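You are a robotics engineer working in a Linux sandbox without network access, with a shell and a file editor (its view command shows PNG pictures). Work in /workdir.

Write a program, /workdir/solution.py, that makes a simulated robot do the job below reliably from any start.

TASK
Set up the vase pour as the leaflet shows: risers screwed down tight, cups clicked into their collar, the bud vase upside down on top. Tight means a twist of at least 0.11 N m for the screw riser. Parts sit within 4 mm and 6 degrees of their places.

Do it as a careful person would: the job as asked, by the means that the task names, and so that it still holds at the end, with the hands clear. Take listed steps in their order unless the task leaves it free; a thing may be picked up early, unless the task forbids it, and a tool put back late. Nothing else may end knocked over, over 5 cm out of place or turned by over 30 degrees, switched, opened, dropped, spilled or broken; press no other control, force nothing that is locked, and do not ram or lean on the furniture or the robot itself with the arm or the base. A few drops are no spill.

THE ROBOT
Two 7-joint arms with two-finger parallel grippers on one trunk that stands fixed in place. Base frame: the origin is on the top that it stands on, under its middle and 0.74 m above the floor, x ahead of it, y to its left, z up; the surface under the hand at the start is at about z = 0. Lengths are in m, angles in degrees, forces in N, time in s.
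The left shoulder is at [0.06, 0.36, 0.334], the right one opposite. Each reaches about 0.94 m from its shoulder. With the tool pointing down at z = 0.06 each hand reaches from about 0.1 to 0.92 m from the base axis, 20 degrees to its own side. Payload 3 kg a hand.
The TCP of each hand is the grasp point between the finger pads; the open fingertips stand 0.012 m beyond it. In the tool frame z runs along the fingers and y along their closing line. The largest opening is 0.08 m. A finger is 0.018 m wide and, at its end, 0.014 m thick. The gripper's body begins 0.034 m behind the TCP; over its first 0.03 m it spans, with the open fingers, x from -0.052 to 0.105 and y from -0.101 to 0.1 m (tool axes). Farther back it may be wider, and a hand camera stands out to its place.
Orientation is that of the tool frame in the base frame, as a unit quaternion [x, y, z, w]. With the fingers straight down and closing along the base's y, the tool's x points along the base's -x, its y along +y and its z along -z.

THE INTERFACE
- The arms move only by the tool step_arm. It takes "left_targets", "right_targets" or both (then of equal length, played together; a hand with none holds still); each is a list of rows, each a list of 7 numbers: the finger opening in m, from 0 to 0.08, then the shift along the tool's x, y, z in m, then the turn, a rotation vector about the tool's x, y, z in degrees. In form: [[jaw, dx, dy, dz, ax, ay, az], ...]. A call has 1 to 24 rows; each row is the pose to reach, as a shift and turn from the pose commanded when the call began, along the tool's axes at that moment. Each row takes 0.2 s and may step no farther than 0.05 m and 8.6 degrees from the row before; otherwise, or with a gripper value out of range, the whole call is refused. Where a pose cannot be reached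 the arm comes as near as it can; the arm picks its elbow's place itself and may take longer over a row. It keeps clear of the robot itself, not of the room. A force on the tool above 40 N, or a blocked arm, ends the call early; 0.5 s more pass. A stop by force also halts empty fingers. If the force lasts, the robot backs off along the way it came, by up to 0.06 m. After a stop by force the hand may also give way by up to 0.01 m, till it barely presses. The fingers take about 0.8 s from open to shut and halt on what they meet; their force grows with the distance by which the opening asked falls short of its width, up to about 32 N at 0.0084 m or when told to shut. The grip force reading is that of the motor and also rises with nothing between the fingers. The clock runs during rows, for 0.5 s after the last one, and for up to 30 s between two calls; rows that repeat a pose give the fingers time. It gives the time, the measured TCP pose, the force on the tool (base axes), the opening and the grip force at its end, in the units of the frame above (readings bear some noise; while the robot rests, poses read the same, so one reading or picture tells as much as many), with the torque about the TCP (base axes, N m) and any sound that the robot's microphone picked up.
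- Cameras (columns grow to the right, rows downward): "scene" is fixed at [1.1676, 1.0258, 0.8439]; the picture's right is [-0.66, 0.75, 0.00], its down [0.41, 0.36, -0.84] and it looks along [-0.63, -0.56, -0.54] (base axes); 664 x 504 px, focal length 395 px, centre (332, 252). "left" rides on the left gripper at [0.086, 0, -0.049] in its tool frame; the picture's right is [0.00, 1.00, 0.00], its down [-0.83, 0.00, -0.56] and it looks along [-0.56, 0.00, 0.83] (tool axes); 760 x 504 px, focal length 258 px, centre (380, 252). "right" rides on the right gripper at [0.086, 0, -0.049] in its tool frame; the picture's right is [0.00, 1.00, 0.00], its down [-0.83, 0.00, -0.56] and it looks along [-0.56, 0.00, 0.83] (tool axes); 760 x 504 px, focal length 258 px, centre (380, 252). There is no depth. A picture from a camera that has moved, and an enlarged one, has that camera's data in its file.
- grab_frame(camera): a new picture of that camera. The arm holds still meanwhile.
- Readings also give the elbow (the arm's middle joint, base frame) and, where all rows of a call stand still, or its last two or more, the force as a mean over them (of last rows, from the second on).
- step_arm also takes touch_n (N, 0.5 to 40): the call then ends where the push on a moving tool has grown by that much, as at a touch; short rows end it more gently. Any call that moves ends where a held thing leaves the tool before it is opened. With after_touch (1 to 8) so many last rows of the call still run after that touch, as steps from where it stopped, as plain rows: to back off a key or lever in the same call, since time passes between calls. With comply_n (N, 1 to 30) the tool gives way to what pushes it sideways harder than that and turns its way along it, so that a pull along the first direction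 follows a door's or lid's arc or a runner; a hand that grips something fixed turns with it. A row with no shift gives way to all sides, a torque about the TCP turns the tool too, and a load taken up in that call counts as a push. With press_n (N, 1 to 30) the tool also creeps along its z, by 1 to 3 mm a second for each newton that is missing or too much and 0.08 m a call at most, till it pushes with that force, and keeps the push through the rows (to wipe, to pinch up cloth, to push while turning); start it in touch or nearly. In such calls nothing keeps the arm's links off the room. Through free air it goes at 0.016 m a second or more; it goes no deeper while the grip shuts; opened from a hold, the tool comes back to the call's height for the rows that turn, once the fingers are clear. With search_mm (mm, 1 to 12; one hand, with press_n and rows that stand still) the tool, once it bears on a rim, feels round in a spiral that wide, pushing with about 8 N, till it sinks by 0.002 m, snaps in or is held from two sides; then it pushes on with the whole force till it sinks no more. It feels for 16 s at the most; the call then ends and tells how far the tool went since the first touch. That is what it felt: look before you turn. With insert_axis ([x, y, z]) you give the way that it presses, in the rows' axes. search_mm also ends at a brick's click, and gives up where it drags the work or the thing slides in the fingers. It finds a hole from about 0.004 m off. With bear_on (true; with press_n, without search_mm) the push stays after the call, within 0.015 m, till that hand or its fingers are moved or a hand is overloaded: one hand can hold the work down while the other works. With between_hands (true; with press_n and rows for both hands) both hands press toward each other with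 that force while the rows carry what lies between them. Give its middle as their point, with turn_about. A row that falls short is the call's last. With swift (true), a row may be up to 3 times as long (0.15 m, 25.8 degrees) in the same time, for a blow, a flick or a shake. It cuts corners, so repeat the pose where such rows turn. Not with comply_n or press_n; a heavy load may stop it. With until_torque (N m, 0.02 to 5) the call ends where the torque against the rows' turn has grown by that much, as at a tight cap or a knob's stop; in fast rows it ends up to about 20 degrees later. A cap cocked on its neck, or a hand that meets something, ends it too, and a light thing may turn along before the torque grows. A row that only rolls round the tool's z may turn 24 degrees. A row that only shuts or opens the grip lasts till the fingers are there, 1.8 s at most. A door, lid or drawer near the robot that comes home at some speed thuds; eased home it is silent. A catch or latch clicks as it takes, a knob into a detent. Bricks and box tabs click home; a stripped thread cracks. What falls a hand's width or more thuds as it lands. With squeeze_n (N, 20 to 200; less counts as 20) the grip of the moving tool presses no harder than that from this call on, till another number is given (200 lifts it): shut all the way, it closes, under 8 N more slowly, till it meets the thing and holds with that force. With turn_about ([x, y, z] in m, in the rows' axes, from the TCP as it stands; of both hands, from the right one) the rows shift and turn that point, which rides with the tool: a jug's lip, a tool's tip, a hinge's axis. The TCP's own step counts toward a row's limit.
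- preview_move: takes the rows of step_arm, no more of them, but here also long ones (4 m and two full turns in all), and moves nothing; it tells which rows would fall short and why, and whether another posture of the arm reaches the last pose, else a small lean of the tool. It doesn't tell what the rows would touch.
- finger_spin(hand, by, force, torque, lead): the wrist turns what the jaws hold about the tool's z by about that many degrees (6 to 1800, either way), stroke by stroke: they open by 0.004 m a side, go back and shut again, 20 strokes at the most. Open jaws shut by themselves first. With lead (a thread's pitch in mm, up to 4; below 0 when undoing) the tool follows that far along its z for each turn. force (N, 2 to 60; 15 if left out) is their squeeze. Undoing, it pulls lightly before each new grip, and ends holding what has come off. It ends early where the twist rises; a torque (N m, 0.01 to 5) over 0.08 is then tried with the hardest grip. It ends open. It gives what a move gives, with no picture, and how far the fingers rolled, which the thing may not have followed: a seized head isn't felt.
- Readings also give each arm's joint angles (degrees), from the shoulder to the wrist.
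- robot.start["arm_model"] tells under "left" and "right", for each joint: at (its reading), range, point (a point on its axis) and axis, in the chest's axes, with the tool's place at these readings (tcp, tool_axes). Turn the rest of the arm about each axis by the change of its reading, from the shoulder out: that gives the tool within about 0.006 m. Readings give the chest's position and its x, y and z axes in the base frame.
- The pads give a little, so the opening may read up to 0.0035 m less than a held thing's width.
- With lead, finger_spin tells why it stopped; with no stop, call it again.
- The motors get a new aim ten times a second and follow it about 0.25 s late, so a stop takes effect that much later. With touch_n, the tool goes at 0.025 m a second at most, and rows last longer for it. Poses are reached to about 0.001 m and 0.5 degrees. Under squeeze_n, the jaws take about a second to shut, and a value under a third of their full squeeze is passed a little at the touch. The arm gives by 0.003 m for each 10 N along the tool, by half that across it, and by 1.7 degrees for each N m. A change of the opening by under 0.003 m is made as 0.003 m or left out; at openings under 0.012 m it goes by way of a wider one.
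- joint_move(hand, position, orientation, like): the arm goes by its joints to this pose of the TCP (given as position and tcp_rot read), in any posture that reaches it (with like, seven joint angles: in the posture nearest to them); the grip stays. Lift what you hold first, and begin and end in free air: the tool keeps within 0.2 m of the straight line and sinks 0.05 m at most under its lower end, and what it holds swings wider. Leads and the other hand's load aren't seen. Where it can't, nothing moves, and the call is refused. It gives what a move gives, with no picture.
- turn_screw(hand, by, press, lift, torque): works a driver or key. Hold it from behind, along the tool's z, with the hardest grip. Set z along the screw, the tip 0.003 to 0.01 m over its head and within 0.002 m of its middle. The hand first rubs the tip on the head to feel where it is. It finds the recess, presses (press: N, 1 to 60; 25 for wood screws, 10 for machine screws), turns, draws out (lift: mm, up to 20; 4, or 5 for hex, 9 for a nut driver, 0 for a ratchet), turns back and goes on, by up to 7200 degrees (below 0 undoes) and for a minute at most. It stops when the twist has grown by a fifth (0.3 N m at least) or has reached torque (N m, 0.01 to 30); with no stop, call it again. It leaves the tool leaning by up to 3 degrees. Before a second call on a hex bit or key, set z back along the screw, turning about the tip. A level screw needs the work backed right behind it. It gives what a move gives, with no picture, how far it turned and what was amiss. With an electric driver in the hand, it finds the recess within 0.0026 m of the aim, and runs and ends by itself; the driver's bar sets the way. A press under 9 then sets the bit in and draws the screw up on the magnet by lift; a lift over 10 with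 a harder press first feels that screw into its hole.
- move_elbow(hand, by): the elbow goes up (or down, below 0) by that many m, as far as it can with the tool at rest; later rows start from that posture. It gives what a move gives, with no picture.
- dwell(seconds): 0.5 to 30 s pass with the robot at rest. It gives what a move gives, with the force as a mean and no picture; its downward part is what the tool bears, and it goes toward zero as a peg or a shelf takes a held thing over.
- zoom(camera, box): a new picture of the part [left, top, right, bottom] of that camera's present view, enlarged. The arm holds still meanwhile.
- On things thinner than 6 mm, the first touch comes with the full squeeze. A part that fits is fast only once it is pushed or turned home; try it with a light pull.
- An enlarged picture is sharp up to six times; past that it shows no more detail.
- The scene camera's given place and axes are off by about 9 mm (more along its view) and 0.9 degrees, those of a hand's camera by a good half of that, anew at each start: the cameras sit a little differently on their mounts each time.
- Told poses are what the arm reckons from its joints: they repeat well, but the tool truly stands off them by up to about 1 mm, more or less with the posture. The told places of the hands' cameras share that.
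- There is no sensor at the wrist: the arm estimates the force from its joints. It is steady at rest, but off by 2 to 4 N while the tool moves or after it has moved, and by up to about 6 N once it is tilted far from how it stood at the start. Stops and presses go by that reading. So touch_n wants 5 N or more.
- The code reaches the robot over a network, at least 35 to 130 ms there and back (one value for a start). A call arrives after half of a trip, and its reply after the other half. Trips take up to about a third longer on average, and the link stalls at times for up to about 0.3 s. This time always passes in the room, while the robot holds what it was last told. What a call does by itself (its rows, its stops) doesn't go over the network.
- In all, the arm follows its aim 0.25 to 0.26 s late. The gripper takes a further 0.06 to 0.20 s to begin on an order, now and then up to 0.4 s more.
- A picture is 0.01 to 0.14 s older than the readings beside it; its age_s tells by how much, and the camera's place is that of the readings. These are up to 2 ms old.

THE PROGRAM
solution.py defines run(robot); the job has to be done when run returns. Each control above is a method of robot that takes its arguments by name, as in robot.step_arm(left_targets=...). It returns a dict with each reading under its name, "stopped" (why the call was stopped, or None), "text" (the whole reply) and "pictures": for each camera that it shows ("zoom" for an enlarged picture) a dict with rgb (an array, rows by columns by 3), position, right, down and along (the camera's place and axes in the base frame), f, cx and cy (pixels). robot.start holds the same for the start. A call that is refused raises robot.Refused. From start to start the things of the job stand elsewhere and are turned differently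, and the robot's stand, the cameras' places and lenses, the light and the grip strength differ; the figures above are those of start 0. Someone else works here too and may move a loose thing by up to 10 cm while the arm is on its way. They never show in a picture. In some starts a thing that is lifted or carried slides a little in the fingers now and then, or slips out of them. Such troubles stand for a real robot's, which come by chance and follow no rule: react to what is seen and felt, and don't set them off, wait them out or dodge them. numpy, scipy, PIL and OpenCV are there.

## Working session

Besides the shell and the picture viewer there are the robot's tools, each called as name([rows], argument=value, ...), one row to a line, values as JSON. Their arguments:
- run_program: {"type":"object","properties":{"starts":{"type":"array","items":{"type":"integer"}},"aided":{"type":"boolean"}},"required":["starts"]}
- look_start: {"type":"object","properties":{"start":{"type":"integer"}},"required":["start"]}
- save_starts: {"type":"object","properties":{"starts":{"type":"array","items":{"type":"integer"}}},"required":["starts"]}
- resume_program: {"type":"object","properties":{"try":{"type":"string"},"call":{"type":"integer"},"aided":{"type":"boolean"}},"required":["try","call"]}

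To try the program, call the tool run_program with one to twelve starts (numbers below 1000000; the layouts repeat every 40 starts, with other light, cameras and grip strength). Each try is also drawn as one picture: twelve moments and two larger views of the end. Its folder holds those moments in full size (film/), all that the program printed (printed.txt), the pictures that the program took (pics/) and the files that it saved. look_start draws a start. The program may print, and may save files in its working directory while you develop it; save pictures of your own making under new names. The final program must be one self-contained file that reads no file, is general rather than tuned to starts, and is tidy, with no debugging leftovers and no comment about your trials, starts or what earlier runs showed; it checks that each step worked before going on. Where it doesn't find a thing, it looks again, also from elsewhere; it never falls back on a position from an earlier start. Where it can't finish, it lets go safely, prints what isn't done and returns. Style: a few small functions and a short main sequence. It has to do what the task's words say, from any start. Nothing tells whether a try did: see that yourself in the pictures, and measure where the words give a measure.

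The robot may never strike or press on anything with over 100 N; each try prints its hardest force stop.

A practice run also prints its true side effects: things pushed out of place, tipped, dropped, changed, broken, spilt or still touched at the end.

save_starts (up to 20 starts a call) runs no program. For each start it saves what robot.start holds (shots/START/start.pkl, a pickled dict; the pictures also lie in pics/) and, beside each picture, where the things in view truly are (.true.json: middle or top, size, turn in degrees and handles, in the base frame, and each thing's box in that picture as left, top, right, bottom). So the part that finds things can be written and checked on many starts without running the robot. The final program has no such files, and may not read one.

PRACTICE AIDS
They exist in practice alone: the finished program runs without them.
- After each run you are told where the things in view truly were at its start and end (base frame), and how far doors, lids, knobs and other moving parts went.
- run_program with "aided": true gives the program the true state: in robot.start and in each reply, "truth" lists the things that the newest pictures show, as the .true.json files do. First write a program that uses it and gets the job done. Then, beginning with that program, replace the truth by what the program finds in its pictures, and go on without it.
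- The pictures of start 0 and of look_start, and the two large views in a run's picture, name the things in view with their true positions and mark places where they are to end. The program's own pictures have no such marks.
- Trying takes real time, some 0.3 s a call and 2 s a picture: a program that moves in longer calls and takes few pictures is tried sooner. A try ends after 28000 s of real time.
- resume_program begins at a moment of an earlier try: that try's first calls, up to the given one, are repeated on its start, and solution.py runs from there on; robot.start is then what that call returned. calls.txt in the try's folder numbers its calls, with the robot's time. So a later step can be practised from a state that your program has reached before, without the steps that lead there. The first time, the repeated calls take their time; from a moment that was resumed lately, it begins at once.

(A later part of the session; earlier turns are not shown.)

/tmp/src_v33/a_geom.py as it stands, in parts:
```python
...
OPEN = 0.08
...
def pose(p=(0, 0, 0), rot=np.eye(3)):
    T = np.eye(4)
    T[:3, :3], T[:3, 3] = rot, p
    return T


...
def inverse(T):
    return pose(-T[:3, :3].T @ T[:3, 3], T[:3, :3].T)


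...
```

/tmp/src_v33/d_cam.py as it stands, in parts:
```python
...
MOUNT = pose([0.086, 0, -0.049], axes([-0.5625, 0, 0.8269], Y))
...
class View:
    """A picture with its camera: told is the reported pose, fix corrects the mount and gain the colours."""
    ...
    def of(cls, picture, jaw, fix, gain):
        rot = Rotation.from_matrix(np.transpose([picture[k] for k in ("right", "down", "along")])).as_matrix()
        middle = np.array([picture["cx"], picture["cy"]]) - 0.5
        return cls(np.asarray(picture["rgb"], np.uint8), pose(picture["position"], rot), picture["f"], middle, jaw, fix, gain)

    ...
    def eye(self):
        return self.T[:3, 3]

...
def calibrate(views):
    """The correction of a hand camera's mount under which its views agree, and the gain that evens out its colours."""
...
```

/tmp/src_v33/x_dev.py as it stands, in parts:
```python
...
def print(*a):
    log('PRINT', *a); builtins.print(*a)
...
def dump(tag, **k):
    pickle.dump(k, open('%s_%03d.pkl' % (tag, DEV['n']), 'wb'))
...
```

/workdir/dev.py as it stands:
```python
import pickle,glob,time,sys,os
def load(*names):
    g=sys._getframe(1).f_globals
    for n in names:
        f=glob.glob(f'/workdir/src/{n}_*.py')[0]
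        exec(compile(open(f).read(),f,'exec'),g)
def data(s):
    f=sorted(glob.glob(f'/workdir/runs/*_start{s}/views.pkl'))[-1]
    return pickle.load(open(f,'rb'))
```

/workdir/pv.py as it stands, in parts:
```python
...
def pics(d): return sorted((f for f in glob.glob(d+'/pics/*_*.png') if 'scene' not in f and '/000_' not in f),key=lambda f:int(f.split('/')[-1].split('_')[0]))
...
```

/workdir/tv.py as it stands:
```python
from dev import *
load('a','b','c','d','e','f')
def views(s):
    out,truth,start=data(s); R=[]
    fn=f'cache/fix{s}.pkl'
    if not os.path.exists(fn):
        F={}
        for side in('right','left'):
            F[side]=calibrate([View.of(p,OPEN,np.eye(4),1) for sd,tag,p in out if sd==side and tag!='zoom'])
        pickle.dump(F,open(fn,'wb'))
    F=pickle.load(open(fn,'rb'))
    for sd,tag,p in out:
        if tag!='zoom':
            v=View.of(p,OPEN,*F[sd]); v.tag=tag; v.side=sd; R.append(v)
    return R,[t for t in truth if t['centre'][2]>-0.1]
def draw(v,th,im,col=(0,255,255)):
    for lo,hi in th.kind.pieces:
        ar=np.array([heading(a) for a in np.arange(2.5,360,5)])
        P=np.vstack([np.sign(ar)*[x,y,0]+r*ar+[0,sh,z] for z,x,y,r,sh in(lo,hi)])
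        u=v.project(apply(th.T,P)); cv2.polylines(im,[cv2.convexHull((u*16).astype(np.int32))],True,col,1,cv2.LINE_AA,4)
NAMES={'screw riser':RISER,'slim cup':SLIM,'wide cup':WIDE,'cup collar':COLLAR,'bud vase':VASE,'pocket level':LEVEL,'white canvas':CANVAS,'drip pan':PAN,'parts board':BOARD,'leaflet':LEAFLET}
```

View /workdir/runs/033_start25/film.png

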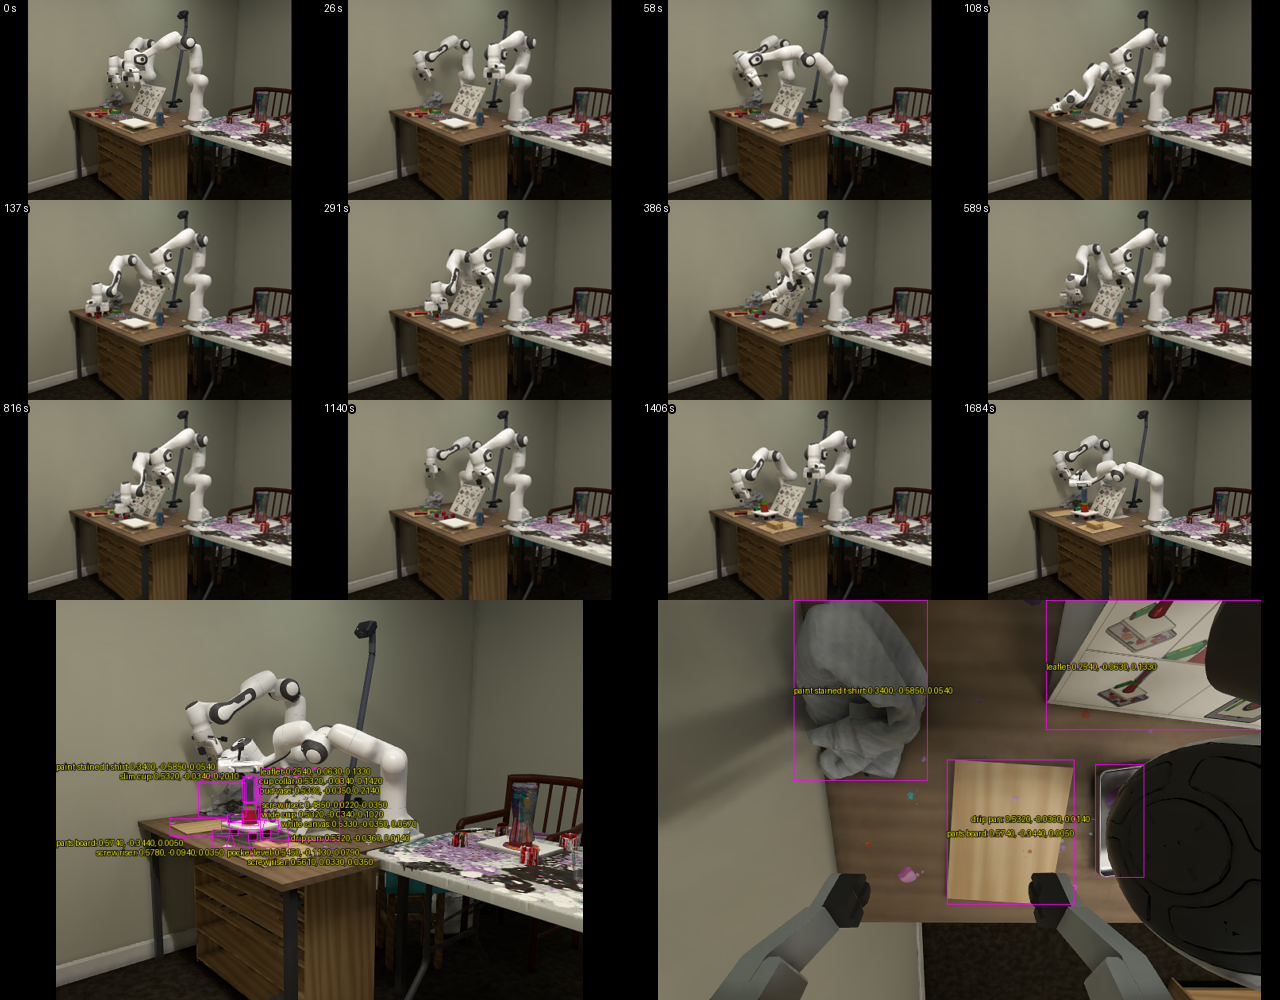

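View /workdir/runs/033_start28/film.png

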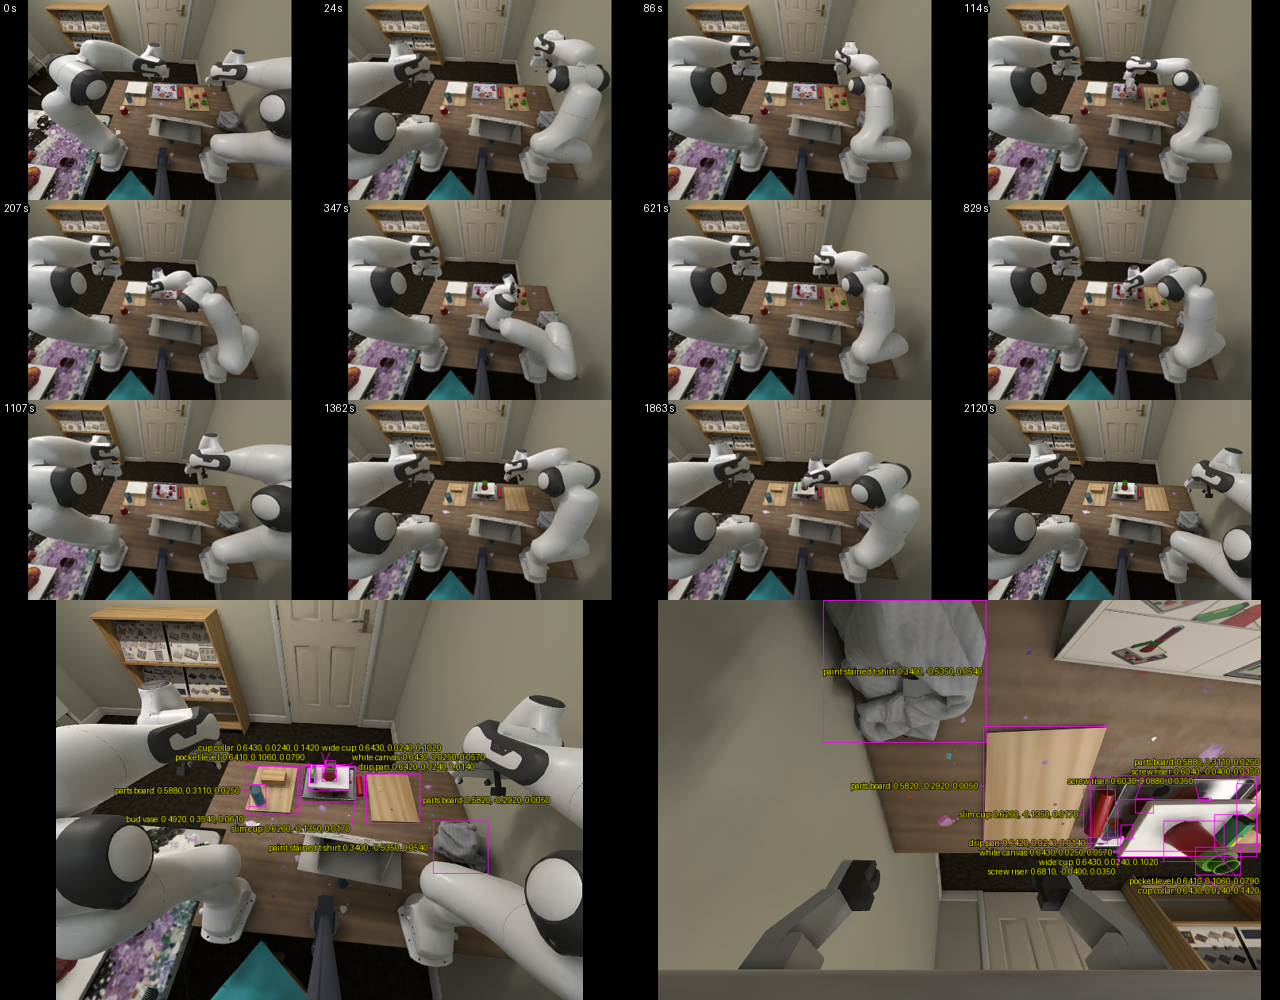

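```bash
cd /workdir; ls runs/033_start25; tail -130 runs/033_start25/calls.txt | cut -c1-100 | paste - - - | cut -c1-200; ls runs/033_start25/pics | grep png | tail -30 | paste -s
```

```text
calls.txt
film
film.png
pics
printed.txt
solution.py
511 1464.2 s joint_move	512 1464.3 s grab_frame	513 1467.2 s step_arm
514 1469.2 s joint_move	515 1471.2 s step_arm	516 1473.0 s step_arm
517 1474.1 s step_arm	518 1474.9 s step_arm	519 1475.7 s step_arm
520 1477.3 s step_arm	521 1478.5 s step_arm	522 1479.8 s step_arm
523 1481.4 s step_arm	524 1482.8 s step_arm	525 1484.7 s joint_move
526 1484.9 s grab_frame	527 1487.0 s joint_move	528 1487.2 s grab_frame
529 1489.9 s joint_move	530 1491.7 s joint_move	531 1494.8 s joint_move
532 1497.6 s joint_move	533 1498.8 s step_arm	534 1498.9 s grab_frame
535 1500.2 s step_arm	536 1501.7 s joint_move	537 1503.1 s step_arm
538 1503.2 s grab_frame	539 1505.9 s joint_move	540 1506.0 s grab_frame
541 1507.7 s joint_move	542 1507.8 s grab_frame	543 1512.8 s step_arm
544 1514.0 s step_arm	545 1515.6 s joint_move	546 1517.2 s joint_move
547 1519.3 s step_arm	548 1519.4 s grab_frame	549 1522.5 s step_arm
550 1524.5 s step_arm	551 1524.6 s grab_frame	552 1525.9 s step_arm
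553 1526.0 s grab_frame	554 1532.6 s step_arm	555 1535.5 s joint_move
556 1538.3 s joint_move	557 1539.2 s step_arm	558 1539.3 s grab_frame
559 1542.1 s step_arm	560 1543.5 s step_arm	561 1545.0 s step_arm
562 1546.5 s step_arm	563 1547.9 s step_arm	564 1551.0 s joint_move
565 1552.7 s joint_move	566 1554.5 s joint_move	567 1555.8 s joint_move
568 1557.3 s step_arm	569 1560.3 s joint_move	570 1562.3 s joint_move
571 1565.5 s joint_move	572 1565.7 s grab_frame	573 1566.5 s step_arm
574 1569.4 s step_arm	575 1570.5 s step_arm	576 1571.9 s step_arm
577 1574.7 s joint_move	578 1577.3 s joint_move	579 1579.1 s joint_move
580 1579.3 s grab_frame	581 1582.8 s joint_move	582 1582.9 s grab_frame
583 1584.7 s joint_move	584 1584.8 s grab_frame	585 1587.3 s joint_move
586 1587.4 s grab_frame	587 1588.7 s step_arm	588 1590.5 s joint_move
589 1590.6 s grab_frame	590 1593.3 s joint_move	591 1593.5 s grab_frame
592 1595.3 s joint_move	593 1595.4 s grab_frame	594 1597.9 s joint_move
595 1598.0 s grab_frame	596 1599.6 s step_arm	597 1601.4 s joint_move
598 1603.1 s joint_move	599 1604.3 s step_arm	600 1604.5 s grab_frame
601 1605.8 s step_arm	602 1607.1 s joint_move	603 1608.3 s step_arm
604 1608.4 s grab_frame	605 1611.3 s joint_move	606 1613.2 s joint_move
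607 1613.3 s grab_frame	608 1615.8 s joint_move	609 1615.9 s grab_frame
610 1621.6 s step_arm	611 1625.4 s joint_move	612 1625.6 s grab_frame
613 1628.7 s step_arm	614 1630.7 s step_arm	615 1630.8 s grab_frame
616 1632.0 s step_arm	617 1632.2 s grab_frame	618 1638.6 s step_arm
619 1644.0 s step_arm	620 1648.5 s step_arm	621 1649.3 s step_arm
622 1649.4 s grab_frame	623 1651.8 s step_arm	624 1657.2 s step_arm
625 1662.6 s step_arm	626 1665.8 s step_arm	627 1667.0 s step_arm
628 1668.4 s step_arm	629 1670.2 s step_arm	630 1671.4 s step_arm
631 1675.2 s step_arm	632 1676.1 s step_arm	633 1677.1 s step_arm
634 1678.0 s step_arm	635 1679.0 s step_arm	636 1679.9 s step_arm
637 1680.9 s step_arm	638 1681.8 s step_arm	639 1682.7 s step_arm
640 1683.7 s step_arm		
530_right.png	552_right.png	554_right.png	569_right.png	571_right.png	577_left.png	581_left.png	583_left.png	585_left.png	591_left.png	594_left.png	596_left.png	602_left.png	620_left.png	628_right.png	630_right.png	632_right.png	634_right.png	637_left.png	639_left.png	641_left.png	643_left.png	648_left.png	652_left.png	655_left.png	657_left.png	660_left.png	663_left.png	665_left.png	671_left.png
```

```bash
cd /workdir && ls runs/033_start25/film; python3 - <<'EOF'
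from PIL import Image
import glob
f=sorted(glob.glob('/workdir/runs/033_start25/film/*'))
print(f[-3:])
im=Image.open([x for x in f if x.endswith(('png','jpg'))][-1]); print(im.size)
EOF
python3 - <<'EOF'
import os; os.chdir('/workdir')
from pv import *
for n in ('585_left','591_left','594_left','596_left','602_left','620_left','657_left','660_left','663_left','665_left','671_left','634_right'):
    j=json.load(open(f'runs/033_start25/pics/{n}.json')); j=j.get('camera',j) if isinstance(j.get('camera'),dict) else j
    T=pose(j['position'],np.transpose([j[k] for k in('right','down','along')]))@inverse(MOUNT)
    print(n,T[:3,3].round(3),'z',T[:3,2].round(2),'x',T[:3,0].round(2))
EOF
cat mock.py | head -80
```

```text
00_0s.png
01_26s.png
02_58s.png
03_108s.png
04_137s.png
05_291s.png
06_386s.png
07_589s.png
08_816s.png
09_1140s.png
10_1406s.png
11_1684s.png
['/workdir/runs/033_start25/film/09_1140s.png', '/workdir/runs/033_start25/film/10_1406s.png', '/workdir/runs/033_start25/film/11_1684s.png']
(640, 400)
585_left [0.522 0.476 0.19 ] z [-0.29 -0.   -0.96] x [-0.96 -0.01  0.29]
591_left [0.46 0.42 0.07] z [ 0.26 -0.97 -0.  ] x [-0. -0.  1.]
594_left [0.475 0.362 0.07 ] z [ 0.26 -0.97 -0.  ] x [-0. -0.  1.]
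596_left [0.475 0.362 0.1  ] z [ 0.26 -0.97 -0.  ] x [-0. -0.  1.]
602_left [ 0.533 -0.036  0.323] z [-0.5  -0.87 -0.  ] x [ 0. -0. -1.]
620_left [0.376 0.442 0.047] z [-0.  0. -1.] x [ 0. -1. -0.]
657_left [0.399 0.568 0.156] z [-0.28 -0.08 -0.96] x [-0.92 -0.26  0.29]
660_left [0.383 0.466 0.084] z [-0.   -0.16 -0.99] x [ 0.    0.99 -0.16]
663_left [0.382 0.456 0.025] z [ 0.   -0.17 -0.99] x [ 0.    0.99 -0.17]
665_left [0.382 0.456 0.055] z [ 0.   -0.17 -0.99] x [ 0.    0.99 -0.17]
671_left [ 0.534 -0.032  0.338] z [ 0.25  0.96 -0.13] x [0.03 0.13 0.99]
634_right [ 0.481 -0.44   0.313] z [-0.38  0.   -0.93] x [-0.93 -0.    0.38]
import sys,pickle,time,os,glob,types,traceback
m=types.ModuleType('sol'); sys.modules['sol']=m; G=m.__dict__
for f in sorted(glob.glob('/workdir/src/[a-w]_*.py')): exec(compile(open(f).read(),f,'exec'),G)
globals().update({k:v for k,v in G.items() if not k.startswith('__')})
from dev import data
KINDS={k.name:k for k in(RISER,SLIM,WIDE,COLLAR,VASE,LEVEL,CANVAS,PAN,BOARD,LEAFLET)}
NAMES={'screw riser':RISER,'slim cup':SLIM,'wide cup':WIDE,'cup collar':COLLAR,'bud vase':VASE,'pocket level':LEVEL,'white canvas':CANVAS}
def get_scene(s):
    fn=f'cache/scene{s}.pkl'
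    if os.path.exists(fn): return pickle.load(open(fn,'rb'))
    out,truth,start=data(s); F=pickle.load(open(f'cache/fix{s}.pkl','rb'))
    sides=[[View.of(p,OPEN,*F[sd]) for sd,tag,p in out if sd==side and (tag=='sur' or (s<12 and tag=='cal' and False))] for side in('right','left')]
    sc=Scene()
    map_room(sc,sides[0]+sides[1],[View.of(p,OPEN,*F[sd]) for sd,tag,p in out if tag=='cal'])
    find_parts(sc,sides); found=sc.loose
    for t in truth:
        k=NAMES.get(t['name'])
        if k and not any(f.kind is k and np.linalg.norm(f.middle-t['centre'])<0.008 for f in found):
            print(s,'from truth',t['name'],t['centre'],t['tilt'])
            if k is VASE: found=[f for f in found if f.kind is not k]
            found.append(Thing(k,pose(t['centre'],axes(turn(Z,t['yaw']-90)@turn(Y,t['tilt'])@Z*(-1 if k is VASE else 1)))))
    for f in found:
        if abs(f.axis[2])>0.99: f.T=pose(f.middle,axes(Z*f.axis[2],f.T[:3,0]))
    sc.loose=found
    pickle.dump(sc,open(fn,'wb')); return pickle.load(open(fn,'rb'))
class Refused(Exception): pass
class Robot:
    Refused=Refused
    def __init__(s,start):
        s.start=start; s.K={k:Chain(start,k) for k in('left','right')}; s.q={k:np.radians(start[k+'_joint angles']) for k in s.K}; s.w={k:0.08 for k in s.K}; s.t=0; s.n=0; s.pics=0
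        s.start=dict(start,**s.reply())
    def T(s,k): return s.K[k].forward(s.q[k][None])[0][0]
    def reply(s,**kw):
        r={'stopped':None,'text':'snap','clock':s.t}
        for k in s.K:
            T=s.T(k); r.update({k+'_position':T[:3,3],k+'_tcp_rot':Rotation.from_matrix(T[:3,:3]).as_quat(),k+'_joint angles':np.degrees(s.q[k]),k+'_width':s.w[k],k+'_force':[0,0,0],k+'_mean force':[0,0,0],k+'_wrist_torque':[0,0,0]})
        return dict(r,**kw)
    def step_arm(s,left_targets=None,right_targets=None,**kw):
        for k,rows in(('left',left_targets),('right',right_targets)):
            if rows:
                assert len(rows)<=24
                T0=s.T(k); P=[T0@pose(r[1:4],Rotation.from_rotvec(r[4:],degrees=True).as_matrix()) for r in rows]
                for A,B in zip([T0]+P,P):
                    assert np.linalg.norm((A-B)[:3,3])<=0.05 and Rotation.from_matrix(A[:3,:3].T@B[:3,:3]).magnitude()<=np.radians(8.6)
                    q,ok=s.K[k].solve(s.q[k][None],B,12); s.q[k]=q[0]
                    if not ok[0] or s.K[k].room(q[0])<0: print('   !! row not reached',k,s.K[k].room(q[0]))
                jaw=rows[-1][0]
                if jaw==0 and s.w[k]>0.062 or jaw==0 and not s.arms[k].held:
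                    T=s.T(k); ys=np.arange(0.045,0,-0.0002); w=0
                    for th in s.scene.loose+s.scene.built[4:]:
                        d=th.distance(apply(T,ys[:,None,None]*Y+np.outer((-0.006,0.003,0.012),Z))).min(1)
                        if (d<0).any(): w=max(w,2*ys[(d<0).argmax()])
                    if not s.arms[k].held: s.w[k]=0.04 if left_targets and right_targets else w
                elif jaw>0: s.w[k]=jaw
                n=len(rows)
        s.t+=0.6+0.2*n; s.n+=1; return s.reply()
    def joint_move(s,hand,position,orientation,like):
        q,ok=s.K[hand].solve(np.radians(like)[None],pose(position,Rotation.from_quat(orientation).as_matrix()),12); assert ok[0]
        s.q[hand]=q[0]; s.t+=2.2; s.n+=1; return s.reply()
    def finger_spin(s,hand,**kw):
        s.t+=165; s.w[hand]=0.055
        th=min(s.scene.loose,key=lambda t:np.linalg.norm(t.middle-s.T(hand)[:3,3])); pass
        return s.reply(text='twist',stopped='the twist at the wrist rose',**{'fingers rolled':2100})
    def dwell(s,seconds):
        s.t+=seconds; d=(s.T('left')-s.T('right'))[:3,3]; return s.reply(left_force=unit(d)*2*max(0,0.19-np.linalg.norm(d))*1200)
def trial(s,verbose=False):
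    sc0=get_scene(s); _,_,start=data(s); R=Robot(start); R.arms={}
    def survey(arms,scene):
        for a in arms: R.arms[a.side]=a
        R.scene=scene
        if not scene.pan:
            scene.__dict__.update(sc0.__dict__); scene.cleared=np.zeros(3)
            for t in [*scene.loose,scene.pan,*scene.boards]: t.kind=KINDS[t.kind.name]
    G['survey']=survey
    def look(self): R.pics+=1; return None
    G['Arm'].look=look; G['vacated']=lambda *a:False; G['check_hold']=lambda *a:0; G['follow_pan']=lambda *a:None
    G['refit']=lambda th,v,d=None:(th,1); G['lacks_vial']=lambda *a:False; G['outline']=lambda *a:None; G['fit']=lambda th,*a:th
    def sink(self,goal): self.slide(shifted(goal,Z*(0.012 if self.held or self.jaw==0 else 0.016)),step=0.002); return True
    G['Arm'].sink=sink
    if 'td0' not in G: G['td0']=G['touch_down']
```

save_starts(starts=[20,21,22,23,24,25,26,27,28,29,30,31])

```text
shots/20: start.pkl, pics/000_scene.true.json, pics/000_right.true.json, pics/000_left.true.json
shots/21: start.pkl, pics/000_scene.true.json, pics/000_right.true.json, pics/000_left.true.json
shots/22: start.pkl, pics/000_scene.true.json, pics/000_right.true.json, pics/000_left.true.json
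shots/23: start.pkl, pics/000_scene.true.json, pics/000_right.true.json, pics/000_left.true.json
shots/24: start.pkl, pics/000_scene.true.json, pics/000_right.true.json, pics/000_left.true.json
shots/25: start.pkl, pics/000_scene.true.json, pics/000_right.true.json, pics/000_left.true.json
shots/26: start.pkl, pics/000_scene.true.json, pics/000_right.true.json, pics/000_left.true.json
shots/27: start.pkl, pics/000_scene.true.json, pics/000_right.true.json, pics/000_left.true.json
shots/28: start.pkl, pics/000_scene.true.json, pics/000_right.true.json, pics/000_left.true.json
shots/29: start.pkl, pics/000_scene.true.json, pics/000_right.true.json, pics/000_left.true.json
shots/30: start.pkl, pics/000_scene.true.json, pics/000_right.true.json, pics/000_left.true.json
shots/31: start.pkl, pics/000_scene.true.json, pics/000_right.true.json, pics/000_left.true.json
```

```bash
cd /workdir && cat runs/033_start21/printed.txt; grep -v "step_arm$\|joint_move$\|grab_frame$" runs/033_start21/calls.txt | head -20; sed -n 80,140p mock.py; cat dev.py | head -40
```

```text
Setback: the wide cup is in the way
Setback: the left hand was held up
76 197.6 s finger_spin
77 263.3 s finger_spin
78 299.2 s finger_spin
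143 466.1 s finger_spin
144 532.0 s finger_spin
145 569.5 s finger_spin
212 738.5 s finger_spin
213 803.2 s finger_spin
214 840.2 s finger_spin
285 1014.5 s finger_spin
286 1078.8 s finger_spin
287 1115.3 s finger_spin
316 1166.3 s dwell
318 1168.4 s dwell
320 1171.2 s dwell
322 1173.3 s dwell
324 1175.3 s dwell
331 1190.8 s dwell
    if 'td0' not in G: G['td0']=G['touch_down']
    G['touch_down']=lambda arm,tool,farther=0:G['td0'](arm,tool)
    G['let_down']=lambda arms,grips,level:G['carry'](arms,grips,shifted(G['held_canvas'](arms,grips),-Z*0.018))
    if 'pc0' not in G: G['pc0']=G['plan_carry']
    def pc(arms,c,p):
        t=time.time(); r=G['pc0'](arms,c,p); print('   carry',r[1],'turn %.0f'%wrap(bearing(r[0][:3,0])-bearing(c.T[:3,0])),[(np.round((c.T@g)[:2,3],2).tolist(),round(angle(g[:3,2],-Z)),'out' if g[2,0]<0 else 'in') for g,_ in r[2]],'t %.0f'%(time.time()-t)); return r
    G['plan_carry']=pc
    if 'pd0' not in G: G['pd0']=G['put_down']
    def pd(arm,goals):
        th=G['pd0'](arm,goals)
        if verbose: print('      put',th.kind.name,th.middle.round(3),'tilt %.0f'%angle(th.axis,Z))
        return th
    G['put_down']=pd
    if verbose:
        if 'gl0' not in G: G['gl0']=G['Arm'].glide
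        def gl(self,goal,exits=()):
            top=[0]; mv=self.move
            def move(T,**k): top[0]=max(top[0],T[2,3]); mv(T,**k)
            self.move=move; t=time.time(); r=G['gl0'](self,goal,exits); del self.move; print('      glide',r,'top %.3f goal %.3f tilt %.0f t %.1f'%(top[0],goal[2,3],angle(goal[:3,2],-Z),time.time()-t)); return r
        G['Arm'].glide=gl
        if 'pp0' not in G: G['pp0']=G['plan_pick']
        def pp(arm,thing,goals,depth):
            t=time.time(); r=G['pp0'](arm,thing,goals,depth); T=r[1]@r[0]
            print('   pick',arm.side,thing.kind.name,np.round(thing.middle,3),'tilt %.0f'%angle(thing.axis,Z),'tool tilt %.0f'%angle(T[:3,2],-Z),'cam z %.2f'%T[2,0],'pitch %.0f'%angle(r[0][:3,2],-Z),'t %.1f'%(time.time()-t)); return r
        G['plan_pick']=pp
    t=time.time(); G['run'](R); print(s,'sim %.0f s, calls %d, pics %d, cpu %.0f'%(R.t,R.n,R.pics,time.time()-t),'built',len(R.scene.built),flush=True)
if __name__=='__main__':
    for s in [a for a in sys.argv[1:] if a!='-v']:
        try: trial(int(s),'-v' in sys.argv)
        except Exception: traceback.print_exc()
import pickle,glob,time,sys,os
def load(*names):
    g=sys._getframe(1).f_globals
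    for n in names:
        f=glob.glob(f'/workdir/src/{n}_*.py')[0]
        exec(compile(open(f).read(),f,'exec'),g)
def data(s):
    f=sorted(glob.glob(f'/workdir/runs/*_start{s}/views.pkl'))[-1]
    return pickle.load(open(f,'rb'))
```

```bash
cd /workdir && cat > recon.py <<'EOF'
# views.pkl, camera fixes and a state file from the pictures of a run of the final build
from pv import *
from itertools import groupby
def pic(f):
    j=json.load(open(f[:-4]+'.json')); j=j.get('camera',j) if isinstance(j.get('camera'),dict) else j
    j['rgb']=np.array(Image.open(f).convert('RGB')); return j
for d in sys.argv[1:]:
    s=int(d.split('start')[1]); groups=[(k,list(g)) for k,g in groupby(pics(d),lambda f:'left' if 'left' in f else 'right')][:2]
    out,F=[],{}
    for side,fs in groups:
        fs=fs[:9]; P=[pic(f) for f in fs]
        F[side]=calibrate([View.of(p,OPEN,np.eye(4),np.ones(3)) for p in P])
        out+=[(side,'sur' if k>=len(P)-4 else 'cal',p) for k,p in enumerate(P)]
    pickle.dump((out,[],pickle.load(open(f'shots/{s%40}/start.pkl','rb'))),open(d+'/views.pkl','wb')); pickle.dump(F,open(f'cache/fix{s}.pkl','wb'))
    pickle.dump(dict(cam=[F['right'],F['left']]),open(d+'/state_c_call0.pkl','wb'))
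    print(d,[len(g) for _,g in groups],flush=True)
EOF
(python3 recon.py runs/033_start{20,21,22,23,24,25} > o1.txt 2>&1 & python3 recon.py runs/033_start{26,27,28,29,30,31} > o2.txt 2>&1; wait); cat o1.txt o2.txt
(timeout 400 python3 mock.py 20 21 22 23 24 25 > o1.txt 2>&1 &  timeout 400 python3 mock.py 26 27 29 30 31 28 > o2.txt 2>&1; wait); cat o1.txt o2.txt | uniq -c | cut -c5-200
```

```text
runs/033_start20 [9, 9]
runs/033_start21 [9, 9]
runs/033_start22 [9, 9]
runs/033_start23 [9, 9]
runs/033_start24 [9, 9]
runs/033_start25 [9, 9]
runs/033_start26 [9, 9]
runs/033_start27 [9, 9]
runs/033_start28 [9, 9]
runs/033_start29 [9, 9]
runs/033_start30 [9, 9]
runs/033_start31 [9, 9]
  1    carry 0.09 turn -1 [([0.54, 0.24], 10, 'out'), ([0.64, 0.4], 10, 'in')] t 2
  1 20 sim 1164 s, calls 271, pics 92, cpu 21 built 10
  1 Traceback (most recent call last):
  1   File "/workdir/mock.py", line 108, in <module>
  1     try: trial(int(s),'-v' in sys.argv)
  1          ~~~~~^^^^^^^^^^^^^^^^^^^^^^^^^
  1   File "/workdir/mock.py", line 67, in trial
  1     sc0=get_scene(s); _,_,start=data(s); R=Robot(start); R.arms={}
  1   File "/workdir/mock.py", line 14, in get_scene
  1     map_room(sc,sides[0]+sides[1],[View.of(p,OPEN,*F[sd]) for sd,tag,p in out if tag=='cal'])
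  1     ~~~~~~~~^^^^^^^^^^^^^^^^^^^^^^^^^^^^^^^^^^^^^^^^^^^^^^^^^^^^^^^^^^^^^^^^^^^^^^^^^^^^^^^^^
  1   File "/workdir/src/h_survey.py", line 50, in map_room
  1     pan = find_pan(views)
  1   File "/workdir/src/h_survey.py", line 35, in find_pan
  1     for pan in search(PAN, 1, views):
  1                ~~~~~~^^^^^^^^^^^^^^^
  1   File "/workdir/src/e_see.py", line 157, in search
  1     best, backing = best_fit(kind, starts, views, rays, free, doubt)
  1                     ~~~~~~~~^^^^^^^^^^^^^^^^^^^^^^^^^^^^^^^^^^^^^^^^
  1   File "/workdir/src/e_see.py", line 67, in best_fit
  1     return max(((thing, support(thing, views, rays)) for thing in fits), key=lambda pair: pair[1] - doubt(pair[0]))
  1   File "/workdir/src/e_see.py", line 67, in <genexpr>
  1     return max(((thing, support(thing, views, rays)) for thing in fits), key=lambda pair: pair[1] - doubt(pair[0]))
  1                         ~~~~~~~^^^^^^^^^^^^^^^^^^^^
  1   File "/workdir/src/e_see.py", line 60, in support
  1     near = rays_near(thing, rays, 2000)
  1   File "/workdir/src/e_see.py", line 23, in rays_near
  1     off = np.linalg.norm(np.cross(thing.middle - rays[:, :3], rays[:, 3:6]), axis=1)
  1                                                  ~~~~^^^^^^^
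  1 TypeError: 'NoneType' object is not subscriptable
  1 Traceback (most recent call last):
  1   File "/workdir/mock.py", line 108, in <module>
  1     try: trial(int(s),'-v' in sys.argv)
  1          ~~~~~^^^^^^^^^^^^^^^^^^^^^^^^^
  1   File "/workdir/mock.py", line 67, in trial
  1     sc0=get_scene(s); _,_,start=data(s); R=Robot(start); R.arms={}
  1   File "/workdir/mock.py", line 14, in get_scene
  1     map_room(sc,sides[0]+sides[1],[View.of(p,OPEN,*F[sd]) for sd,tag,p in out if tag=='cal'])
  1     ~~~~~~~~^^^^^^^^^^^^^^^^^^^^^^^^^^^^^^^^^^^^^^^^^^^^^^^^^^^^^^^^^^^^^^^^^^^^^^^^^^^^^^^^^
  1   File "/workdir/src/h_survey.py", line 50, in map_room
  1     pan = find_pan(views)
  1   File "/workdir/src/h_survey.py", line 35, in find_pan
  1     for pan in search(PAN, 1, views):
  1                ~~~~~~^^^^^^^^^^^^^^^
  1   File "/workdir/src/e_see.py", line 157, in search
  1     best, backing = best_fit(kind, starts, views, rays, free, doubt)
  1                     ~~~~~~~~^^^^^^^^^^^^^^^^^^^^^^^^^^^^^^^^^^^^^^^^
  1   File "/workdir/src/e_see.py", line 67, in best_fit
  1     return max(((thing, support(thing, views, rays)) for thing in fits), key=lambda pair: pair[1] - doubt(pair[0]))
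  1   File "/workdir/src/e_see.py", line 67, in <genexpr>
  1     return max(((thing, support(thing, views, rays)) for thing in fits), key=lambda pair: pair[1] - doubt(pair[0]))
  1                         ~~~~~~~^^^^^^^^^^^^^^^^^^^^
  1   File "/workdir/src/e_see.py", line 60, in support
  1     near = rays_near(thing, rays, 2000)
  1   File "/workdir/src/e_see.py", line 23, in rays_near
  1     off = np.linalg.norm(np.cross(thing.middle - rays[:, :3], rays[:, 3:6]), axis=1)
  1                                                  ~~~~^^^^^^^
  1 TypeError: 'NoneType' object is not subscriptable
  1 Traceback (most recent call last):
  1   File "/workdir/mock.py", line 108, in <module>
  1     try: trial(int(s),'-v' in sys.argv)
  1          ~~~~~^^^^^^^^^^^^^^^^^^^^^^^^^
  1   File "/workdir/mock.py", line 67, in trial
  1     sc0=get_scene(s); _,_,start=data(s); R=Robot(start); R.arms={}
  1   File "/workdir/mock.py", line 14, in get_scene
  1     map_room(sc,sides[0]+sides[1],[View.of(p,OPEN,*F[sd]) for sd,tag,p in out if tag=='cal'])
  1     ~~~~~~~~^^^^^^^^^^^^^^^^^^^^^^^^^^^^^^^^^^^^^^^^^^^^^^^^^^^^^^^^^^^^^^^^^^^^^^^^^^^^^^^^^
  1   File "/workdir/src/h_survey.py", line 50, in map_room
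  1     pan = find_pan(views)
  1   File "/workdir/src/h_survey.py", line 35, in find_pan
  1     for pan in search(PAN, 1, views):
  1                ~~~~~~^^^^^^^^^^^^^^^
  1   File "/workdir/src/e_see.py", line 157, in search
  1     best, backing = best_fit(kind, starts, views, rays, free, doubt)
  1                     ~~~~~~~~^^^^^^^^^^^^^^^^^^^^^^^^^^^^^^^^^^^^^^^^
  1   File "/workdir/src/e_see.py", line 67, in best_fit
  1     return max(((thing, support(thing, views, rays)) for thing in fits), key=lambda pair: pair[1] - doubt(pair[0]))
  1   File "/workdir/src/e_see.py", line 67, in <genexpr>
  1     return max(((thing, support(thing, views, rays)) for thing in fits), key=lambda pair: pair[1] - doubt(pair[0]))
  1                         ~~~~~~~^^^^^^^^^^^^^^^^^^^^
  1   File "/workdir/src/e_see.py", line 60, in support
  1     near = rays_near(thing, rays, 2000)
  1   File "/workdir/src/e_see.py", line 23, in rays_near
  1     off = np.linalg.norm(np.cross(thing.middle - rays[:, :3], rays[:, 3:6]), axis=1)
  1                                                  ~~~~^^^^^^^
  1 TypeError: 'NoneType' object is not subscriptable
  1 Traceback (most recent call last):
  1   File "/workdir/mock.py", line 108, in <module>
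  1     try: trial(int(s),'-v' in sys.argv)
  1          ~~~~~^^^^^^^^^^^^^^^^^^^^^^^^^
  1   File "/workdir/mock.py", line 67, in trial
  1     sc0=get_scene(s); _,_,start=data(s); R=Robot(start); R.arms={}
  1   File "/workdir/mock.py", line 14, in get_scene
  1     map_room(sc,sides[0]+sides[1],[View.of(p,OPEN,*F[sd]) for sd,tag,p in out if tag=='cal'])
  1     ~~~~~~~~^^^^^^^^^^^^^^^^^^^^^^^^^^^^^^^^^^^^^^^^^^^^^^^^^^^^^^^^^^^^^^^^^^^^^^^^^^^^^^^^^
  1   File "/workdir/src/h_survey.py", line 50, in map_room
  1     pan = find_pan(views)
  1   File "/workdir/src/h_survey.py", line 35, in find_pan
  1     for pan in search(PAN, 1, views):
  1                ~~~~~~^^^^^^^^^^^^^^^
  1   File "/workdir/src/e_see.py", line 157, in search
  1     best, backing = best_fit(kind, starts, views, rays, free, doubt)
  1                     ~~~~~~~~^^^^^^^^^^^^^^^^^^^^^^^^^^^^^^^^^^^^^^^^
  1   File "/workdir/src/e_see.py", line 67, in best_fit
  1     return max(((thing, support(thing, views, rays)) for thing in fits), key=lambda pair: pair[1] - doubt(pair[0]))
  1   File "/workdir/src/e_see.py", line 67, in <genexpr>
  1     return max(((thing, support(thing, views, rays)) for thing in fits), key=lambda pair: pair[1] - doubt(pair[0]))
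  1                         ~~~~~~~^^^^^^^^^^^^^^^^^^^^
  1   File "/workdir/src/e_see.py", line 60, in support
  1     near = rays_near(thing, rays, 2000)
  1   File "/workdir/src/e_see.py", line 23, in rays_near
  1     off = np.linalg.norm(np.cross(thing.middle - rays[:, :3], rays[:, 3:6]), axis=1)
  1                                                  ~~~~^^^^^^^
  1 TypeError: 'NoneType' object is not subscriptable
  1 Traceback (most recent call last):
  1   File "/workdir/mock.py", line 108, in <module>
  1     try: trial(int(s),'-v' in sys.argv)
  1          ~~~~~^^^^^^^^^^^^^^^^^^^^^^^^^
  1   File "/workdir/mock.py", line 67, in trial
  1     sc0=get_scene(s); _,_,start=data(s); R=Robot(start); R.arms={}
  1   File "/workdir/mock.py", line 14, in get_scene
  1     map_room(sc,sides[0]+sides[1],[View.of(p,OPEN,*F[sd]) for sd,tag,p in out if tag=='cal'])
  1     ~~~~~~~~^^^^^^^^^^^^^^^^^^^^^^^^^^^^^^^^^^^^^^^^^^^^^^^^^^^^^^^^^^^^^^^^^^^^^^^^^^^^^^^^^
  1   File "/workdir/src/h_survey.py", line 50, in map_room
  1     pan = find_pan(views)
  1   File "/workdir/src/h_survey.py", line 35, in find_pan
  1     for pan in search(PAN, 1, views):
  1                ~~~~~~^^^^^^^^^^^^^^^
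  1   File "/workdir/src/e_see.py", line 157, in search
  1     best, backing = best_fit(kind, starts, views, rays, free, doubt)
  1                     ~~~~~~~~^^^^^^^^^^^^^^^^^^^^^^^^^^^^^^^^^^^^^^^^
  1   File "/workdir/src/e_see.py", line 67, in best_fit
  1     return max(((thing, support(thing, views, rays)) for thing in fits), key=lambda pair: pair[1] - doubt(pair[0]))
  1   File "/workdir/src/e_see.py", line 67, in <genexpr>
  1     return max(((thing, support(thing, views, rays)) for thing in fits), key=lambda pair: pair[1] - doubt(pair[0]))
  1                         ~~~~~~~^^^^^^^^^^^^^^^^^^^^
  1   File "/workdir/src/e_see.py", line 60, in support
  1     near = rays_near(thing, rays, 2000)
  1   File "/workdir/src/e_see.py", line 23, in rays_near
  1     off = np.linalg.norm(np.cross(thing.middle - rays[:, :3], rays[:, 3:6]), axis=1)
  1                                                  ~~~~^^^^^^^
  1 TypeError: 'NoneType' object is not subscriptable
  4 Setback: no room to handle the riser
  2 Setback: no free way for the right arm
  1    carry 0.09 turn 94 [([0.59, 0.17], 10, 'out'), ([0.71, 0.32], 10, 'out')] t 5
  1 26 sim 1351 s, calls 364, pics 140, cpu 48 built 10
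  1 Traceback (most recent call last):
  1   File "/workdir/mock.py", line 108, in <module>
  1     try: trial(int(s),'-v' in sys.argv)
  1          ~~~~~^^^^^^^^^^^^^^^^^^^^^^^^^
  1   File "/workdir/mock.py", line 67, in trial
  1     sc0=get_scene(s); _,_,start=data(s); R=Robot(start); R.arms={}
  1   File "/workdir/mock.py", line 14, in get_scene
  1     map_room(sc,sides[0]+sides[1],[View.of(p,OPEN,*F[sd]) for sd,tag,p in out if tag=='cal'])
  1     ~~~~~~~~^^^^^^^^^^^^^^^^^^^^^^^^^^^^^^^^^^^^^^^^^^^^^^^^^^^^^^^^^^^^^^^^^^^^^^^^^^^^^^^^^
  1   File "/workdir/src/h_survey.py", line 50, in map_room
  1     pan = find_pan(views)
  1   File "/workdir/src/h_survey.py", line 35, in find_pan
  1     for pan in search(PAN, 1, views):
  1                ~~~~~~^^^^^^^^^^^^^^^
  1   File "/workdir/src/e_see.py", line 157, in search
  1     best, backing = best_fit(kind, starts, views, rays, free, doubt)
  1                     ~~~~~~~~^^^^^^^^^^^^^^^^^^^^^^^^^^^^^^^^^^^^^^^^
  1   File "/workdir/src/e_see.py", line 67, in best_fit
  1     return max(((thing, support(thing, views, rays)) for thing in fits), key=lambda pair: pair[1] - doubt(pair[0]))
  1   File "/workdir/src/e_see.py", line 67, in <genexpr>
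  1     return max(((thing, support(thing, views, rays)) for thing in fits), key=lambda pair: pair[1] - doubt(pair[0]))
  1                         ~~~~~~~^^^^^^^^^^^^^^^^^^^^
  1   File "/workdir/src/e_see.py", line 60, in support
  1     near = rays_near(thing, rays, 2000)
  1   File "/workdir/src/e_see.py", line 23, in rays_near
  1     off = np.linalg.norm(np.cross(thing.middle - rays[:, :3], rays[:, 3:6]), axis=1)
  1                                                  ~~~~^^^^^^^
  1 TypeError: 'NoneType' object is not subscriptable
  1 Traceback (most recent call last):
  1   File "/workdir/mock.py", line 108, in <module>
  1     try: trial(int(s),'-v' in sys.argv)
  1          ~~~~~^^^^^^^^^^^^^^^^^^^^^^^^^
  1   File "/workdir/mock.py", line 67, in trial
  1     sc0=get_scene(s); _,_,start=data(s); R=Robot(start); R.arms={}
  1   File "/workdir/mock.py", line 14, in get_scene
  1     map_room(sc,sides[0]+sides[1],[View.of(p,OPEN,*F[sd]) for sd,tag,p in out if tag=='cal'])
  1     ~~~~~~~~^^^^^^^^^^^^^^^^^^^^^^^^^^^^^^^^^^^^^^^^^^^^^^^^^^^^^^^^^^^^^^^^^^^^^^^^^^^^^^^^^
  1   File "/workdir/src/h_survey.py", line 50, in map_room
  1     pan = find_pan(views)
  1   File "/workdir/src/h_survey.py", line 35, in find_pan
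  1     for pan in search(PAN, 1, views):
  1                ~~~~~~^^^^^^^^^^^^^^^
  1   File "/workdir/src/e_see.py", line 157, in search
  1     best, backing = best_fit(kind, starts, views, rays, free, doubt)
  1                     ~~~~~~~~^^^^^^^^^^^^^^^^^^^^^^^^^^^^^^^^^^^^^^^^
  1   File "/workdir/src/e_see.py", line 67, in best_fit
  1     return max(((thing, support(thing, views, rays)) for thing in fits), key=lambda pair: pair[1] - doubt(pair[0]))
  1   File "/workdir/src/e_see.py", line 67, in <genexpr>
  1     return max(((thing, support(thing, views, rays)) for thing in fits), key=lambda pair: pair[1] - doubt(pair[0]))
  1                         ~~~~~~~^^^^^^^^^^^^^^^^^^^^
  1   File "/workdir/src/e_see.py", line 60, in support
  1     near = rays_near(thing, rays, 2000)
  1   File "/workdir/src/e_see.py", line 23, in rays_near
  1     off = np.linalg.norm(np.cross(thing.middle - rays[:, :3], rays[:, 3:6]), axis=1)
  1                                                  ~~~~^^^^^^^
  1 TypeError: 'NoneType' object is not subscriptable
  1 Traceback (most recent call last):
  1   File "/workdir/mock.py", line 108, in <module>
  1     try: trial(int(s),'-v' in sys.argv)
  1          ~~~~~^^^^^^^^^^^^^^^^^^^^^^^^^
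  1   File "/workdir/mock.py", line 67, in trial
  1     sc0=get_scene(s); _,_,start=data(s); R=Robot(start); R.arms={}
  1   File "/workdir/mock.py", line 14, in get_scene
  1     map_room(sc,sides[0]+sides[1],[View.of(p,OPEN,*F[sd]) for sd,tag,p in out if tag=='cal'])
  1     ~~~~~~~~^^^^^^^^^^^^^^^^^^^^^^^^^^^^^^^^^^^^^^^^^^^^^^^^^^^^^^^^^^^^^^^^^^^^^^^^^^^^^^^^^
  1   File "/workdir/src/h_survey.py", line 50, in map_room
  1     pan = find_pan(views)
  1   File "/workdir/src/h_survey.py", line 35, in find_pan
  1     for pan in search(PAN, 1, views):
  1                ~~~~~~^^^^^^^^^^^^^^^
  1   File "/workdir/src/e_see.py", line 157, in search
  1     best, backing = best_fit(kind, starts, views, rays, free, doubt)
  1                     ~~~~~~~~^^^^^^^^^^^^^^^^^^^^^^^^^^^^^^^^^^^^^^^^
  1   File "/workdir/src/e_see.py", line 67, in best_fit
  1     return max(((thing, support(thing, views, rays)) for thing in fits), key=lambda pair: pair[1] - doubt(pair[0]))
  1   File "/workdir/src/e_see.py", line 67, in <genexpr>
  1     return max(((thing, support(thing, views, rays)) for thing in fits), key=lambda pair: pair[1] - doubt(pair[0]))
  1                         ~~~~~~~^^^^^^^^^^^^^^^^^^^^
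  1   File "/workdir/src/e_see.py", line 60, in support
  1     near = rays_near(thing, rays, 2000)
  1   File "/workdir/src/e_see.py", line 23, in rays_near
  1     off = np.linalg.norm(np.cross(thing.middle - rays[:, :3], rays[:, 3:6]), axis=1)
  1                                                  ~~~~^^^^^^^
  1 TypeError: 'NoneType' object is not subscriptable
  1 Traceback (most recent call last):
  1   File "/workdir/mock.py", line 108, in <module>
  1     try: trial(int(s),'-v' in sys.argv)
  1          ~~~~~^^^^^^^^^^^^^^^^^^^^^^^^^
  1   File "/workdir/mock.py", line 67, in trial
  1     sc0=get_scene(s); _,_,start=data(s); R=Robot(start); R.arms={}
  1   File "/workdir/mock.py", line 14, in get_scene
  1     map_room(sc,sides[0]+sides[1],[View.of(p,OPEN,*F[sd]) for sd,tag,p in out if tag=='cal'])
  1     ~~~~~~~~^^^^^^^^^^^^^^^^^^^^^^^^^^^^^^^^^^^^^^^^^^^^^^^^^^^^^^^^^^^^^^^^^^^^^^^^^^^^^^^^^
  1   File "/workdir/src/h_survey.py", line 50, in map_room
  1     pan = find_pan(views)
  1   File "/workdir/src/h_survey.py", line 35, in find_pan
  1     for pan in search(PAN, 1, views):
  1                ~~~~~~^^^^^^^^^^^^^^^
  1   File "/workdir/src/e_see.py", line 157, in search
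  1     best, backing = best_fit(kind, starts, views, rays, free, doubt)
  1                     ~~~~~~~~^^^^^^^^^^^^^^^^^^^^^^^^^^^^^^^^^^^^^^^^
  1   File "/workdir/src/e_see.py", line 67, in best_fit
  1     return max(((thing, support(thing, views, rays)) for thing in fits), key=lambda pair: pair[1] - doubt(pair[0]))
  1   File "/workdir/src/e_see.py", line 67, in <genexpr>
  1     return max(((thing, support(thing, views, rays)) for thing in fits), key=lambda pair: pair[1] - doubt(pair[0]))
  1                         ~~~~~~~^^^^^^^^^^^^^^^^^^^^
  1   File "/workdir/src/e_see.py", line 60, in support
  1     near = rays_near(thing, rays, 2000)
  1   File "/workdir/src/e_see.py", line 23, in rays_near
  1     off = np.linalg.norm(np.cross(thing.middle - rays[:, :3], rays[:, 3:6]), axis=1)
  1                                                  ~~~~^^^^^^^
  1 TypeError: 'NoneType' object is not subscriptable
  1 Traceback (most recent call last):
  1   File "/workdir/mock.py", line 108, in <module>
  1     try: trial(int(s),'-v' in sys.argv)
  1          ~~~~~^^^^^^^^^^^^^^^^^^^^^^^^^
  1   File "/workdir/mock.py", line 67, in trial
  1     sc0=get_scene(s); _,_,start=data(s); R=Robot(start); R.arms={}
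  1   File "/workdir/mock.py", line 14, in get_scene
  1     map_room(sc,sides[0]+sides[1],[View.of(p,OPEN,*F[sd]) for sd,tag,p in out if tag=='cal'])
  1     ~~~~~~~~^^^^^^^^^^^^^^^^^^^^^^^^^^^^^^^^^^^^^^^^^^^^^^^^^^^^^^^^^^^^^^^^^^^^^^^^^^^^^^^^^
  1   File "/workdir/src/h_survey.py", line 50, in map_room
  1     pan = find_pan(views)
  1   File "/workdir/src/h_survey.py", line 35, in find_pan
  1     for pan in search(PAN, 1, views):
  1                ~~~~~~^^^^^^^^^^^^^^^
  1   File "/workdir/src/e_see.py", line 157, in search
  1     best, backing = best_fit(kind, starts, views, rays, free, doubt)
  1                     ~~~~~~~~^^^^^^^^^^^^^^^^^^^^^^^^^^^^^^^^^^^^^^^^
  1   File "/workdir/src/e_see.py", line 67, in best_fit
  1     return max(((thing, support(thing, views, rays)) for thing in fits), key=lambda pair: pair[1] - doubt(pair[0]))
  1   File "/workdir/src/e_see.py", line 67, in <genexpr>
  1     return max(((thing, support(thing, views, rays)) for thing in fits), key=lambda pair: pair[1] - doubt(pair[0]))
  1                         ~~~~~~~^^^^^^^^^^^^^^^^^^^^
  1   File "/workdir/src/e_see.py", line 60, in support
  1     near = rays_near(thing, rays, 2000)
  1   File "/workdir/src/e_see.py", line 23, in rays_near
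  1     off = np.linalg.norm(np.cross(thing.middle - rays[:, :3], rays[:, 3:6]), axis=1)
  1                                                  ~~~~^^^^^^^
  1 TypeError: 'NoneType' object is not subscriptable
```

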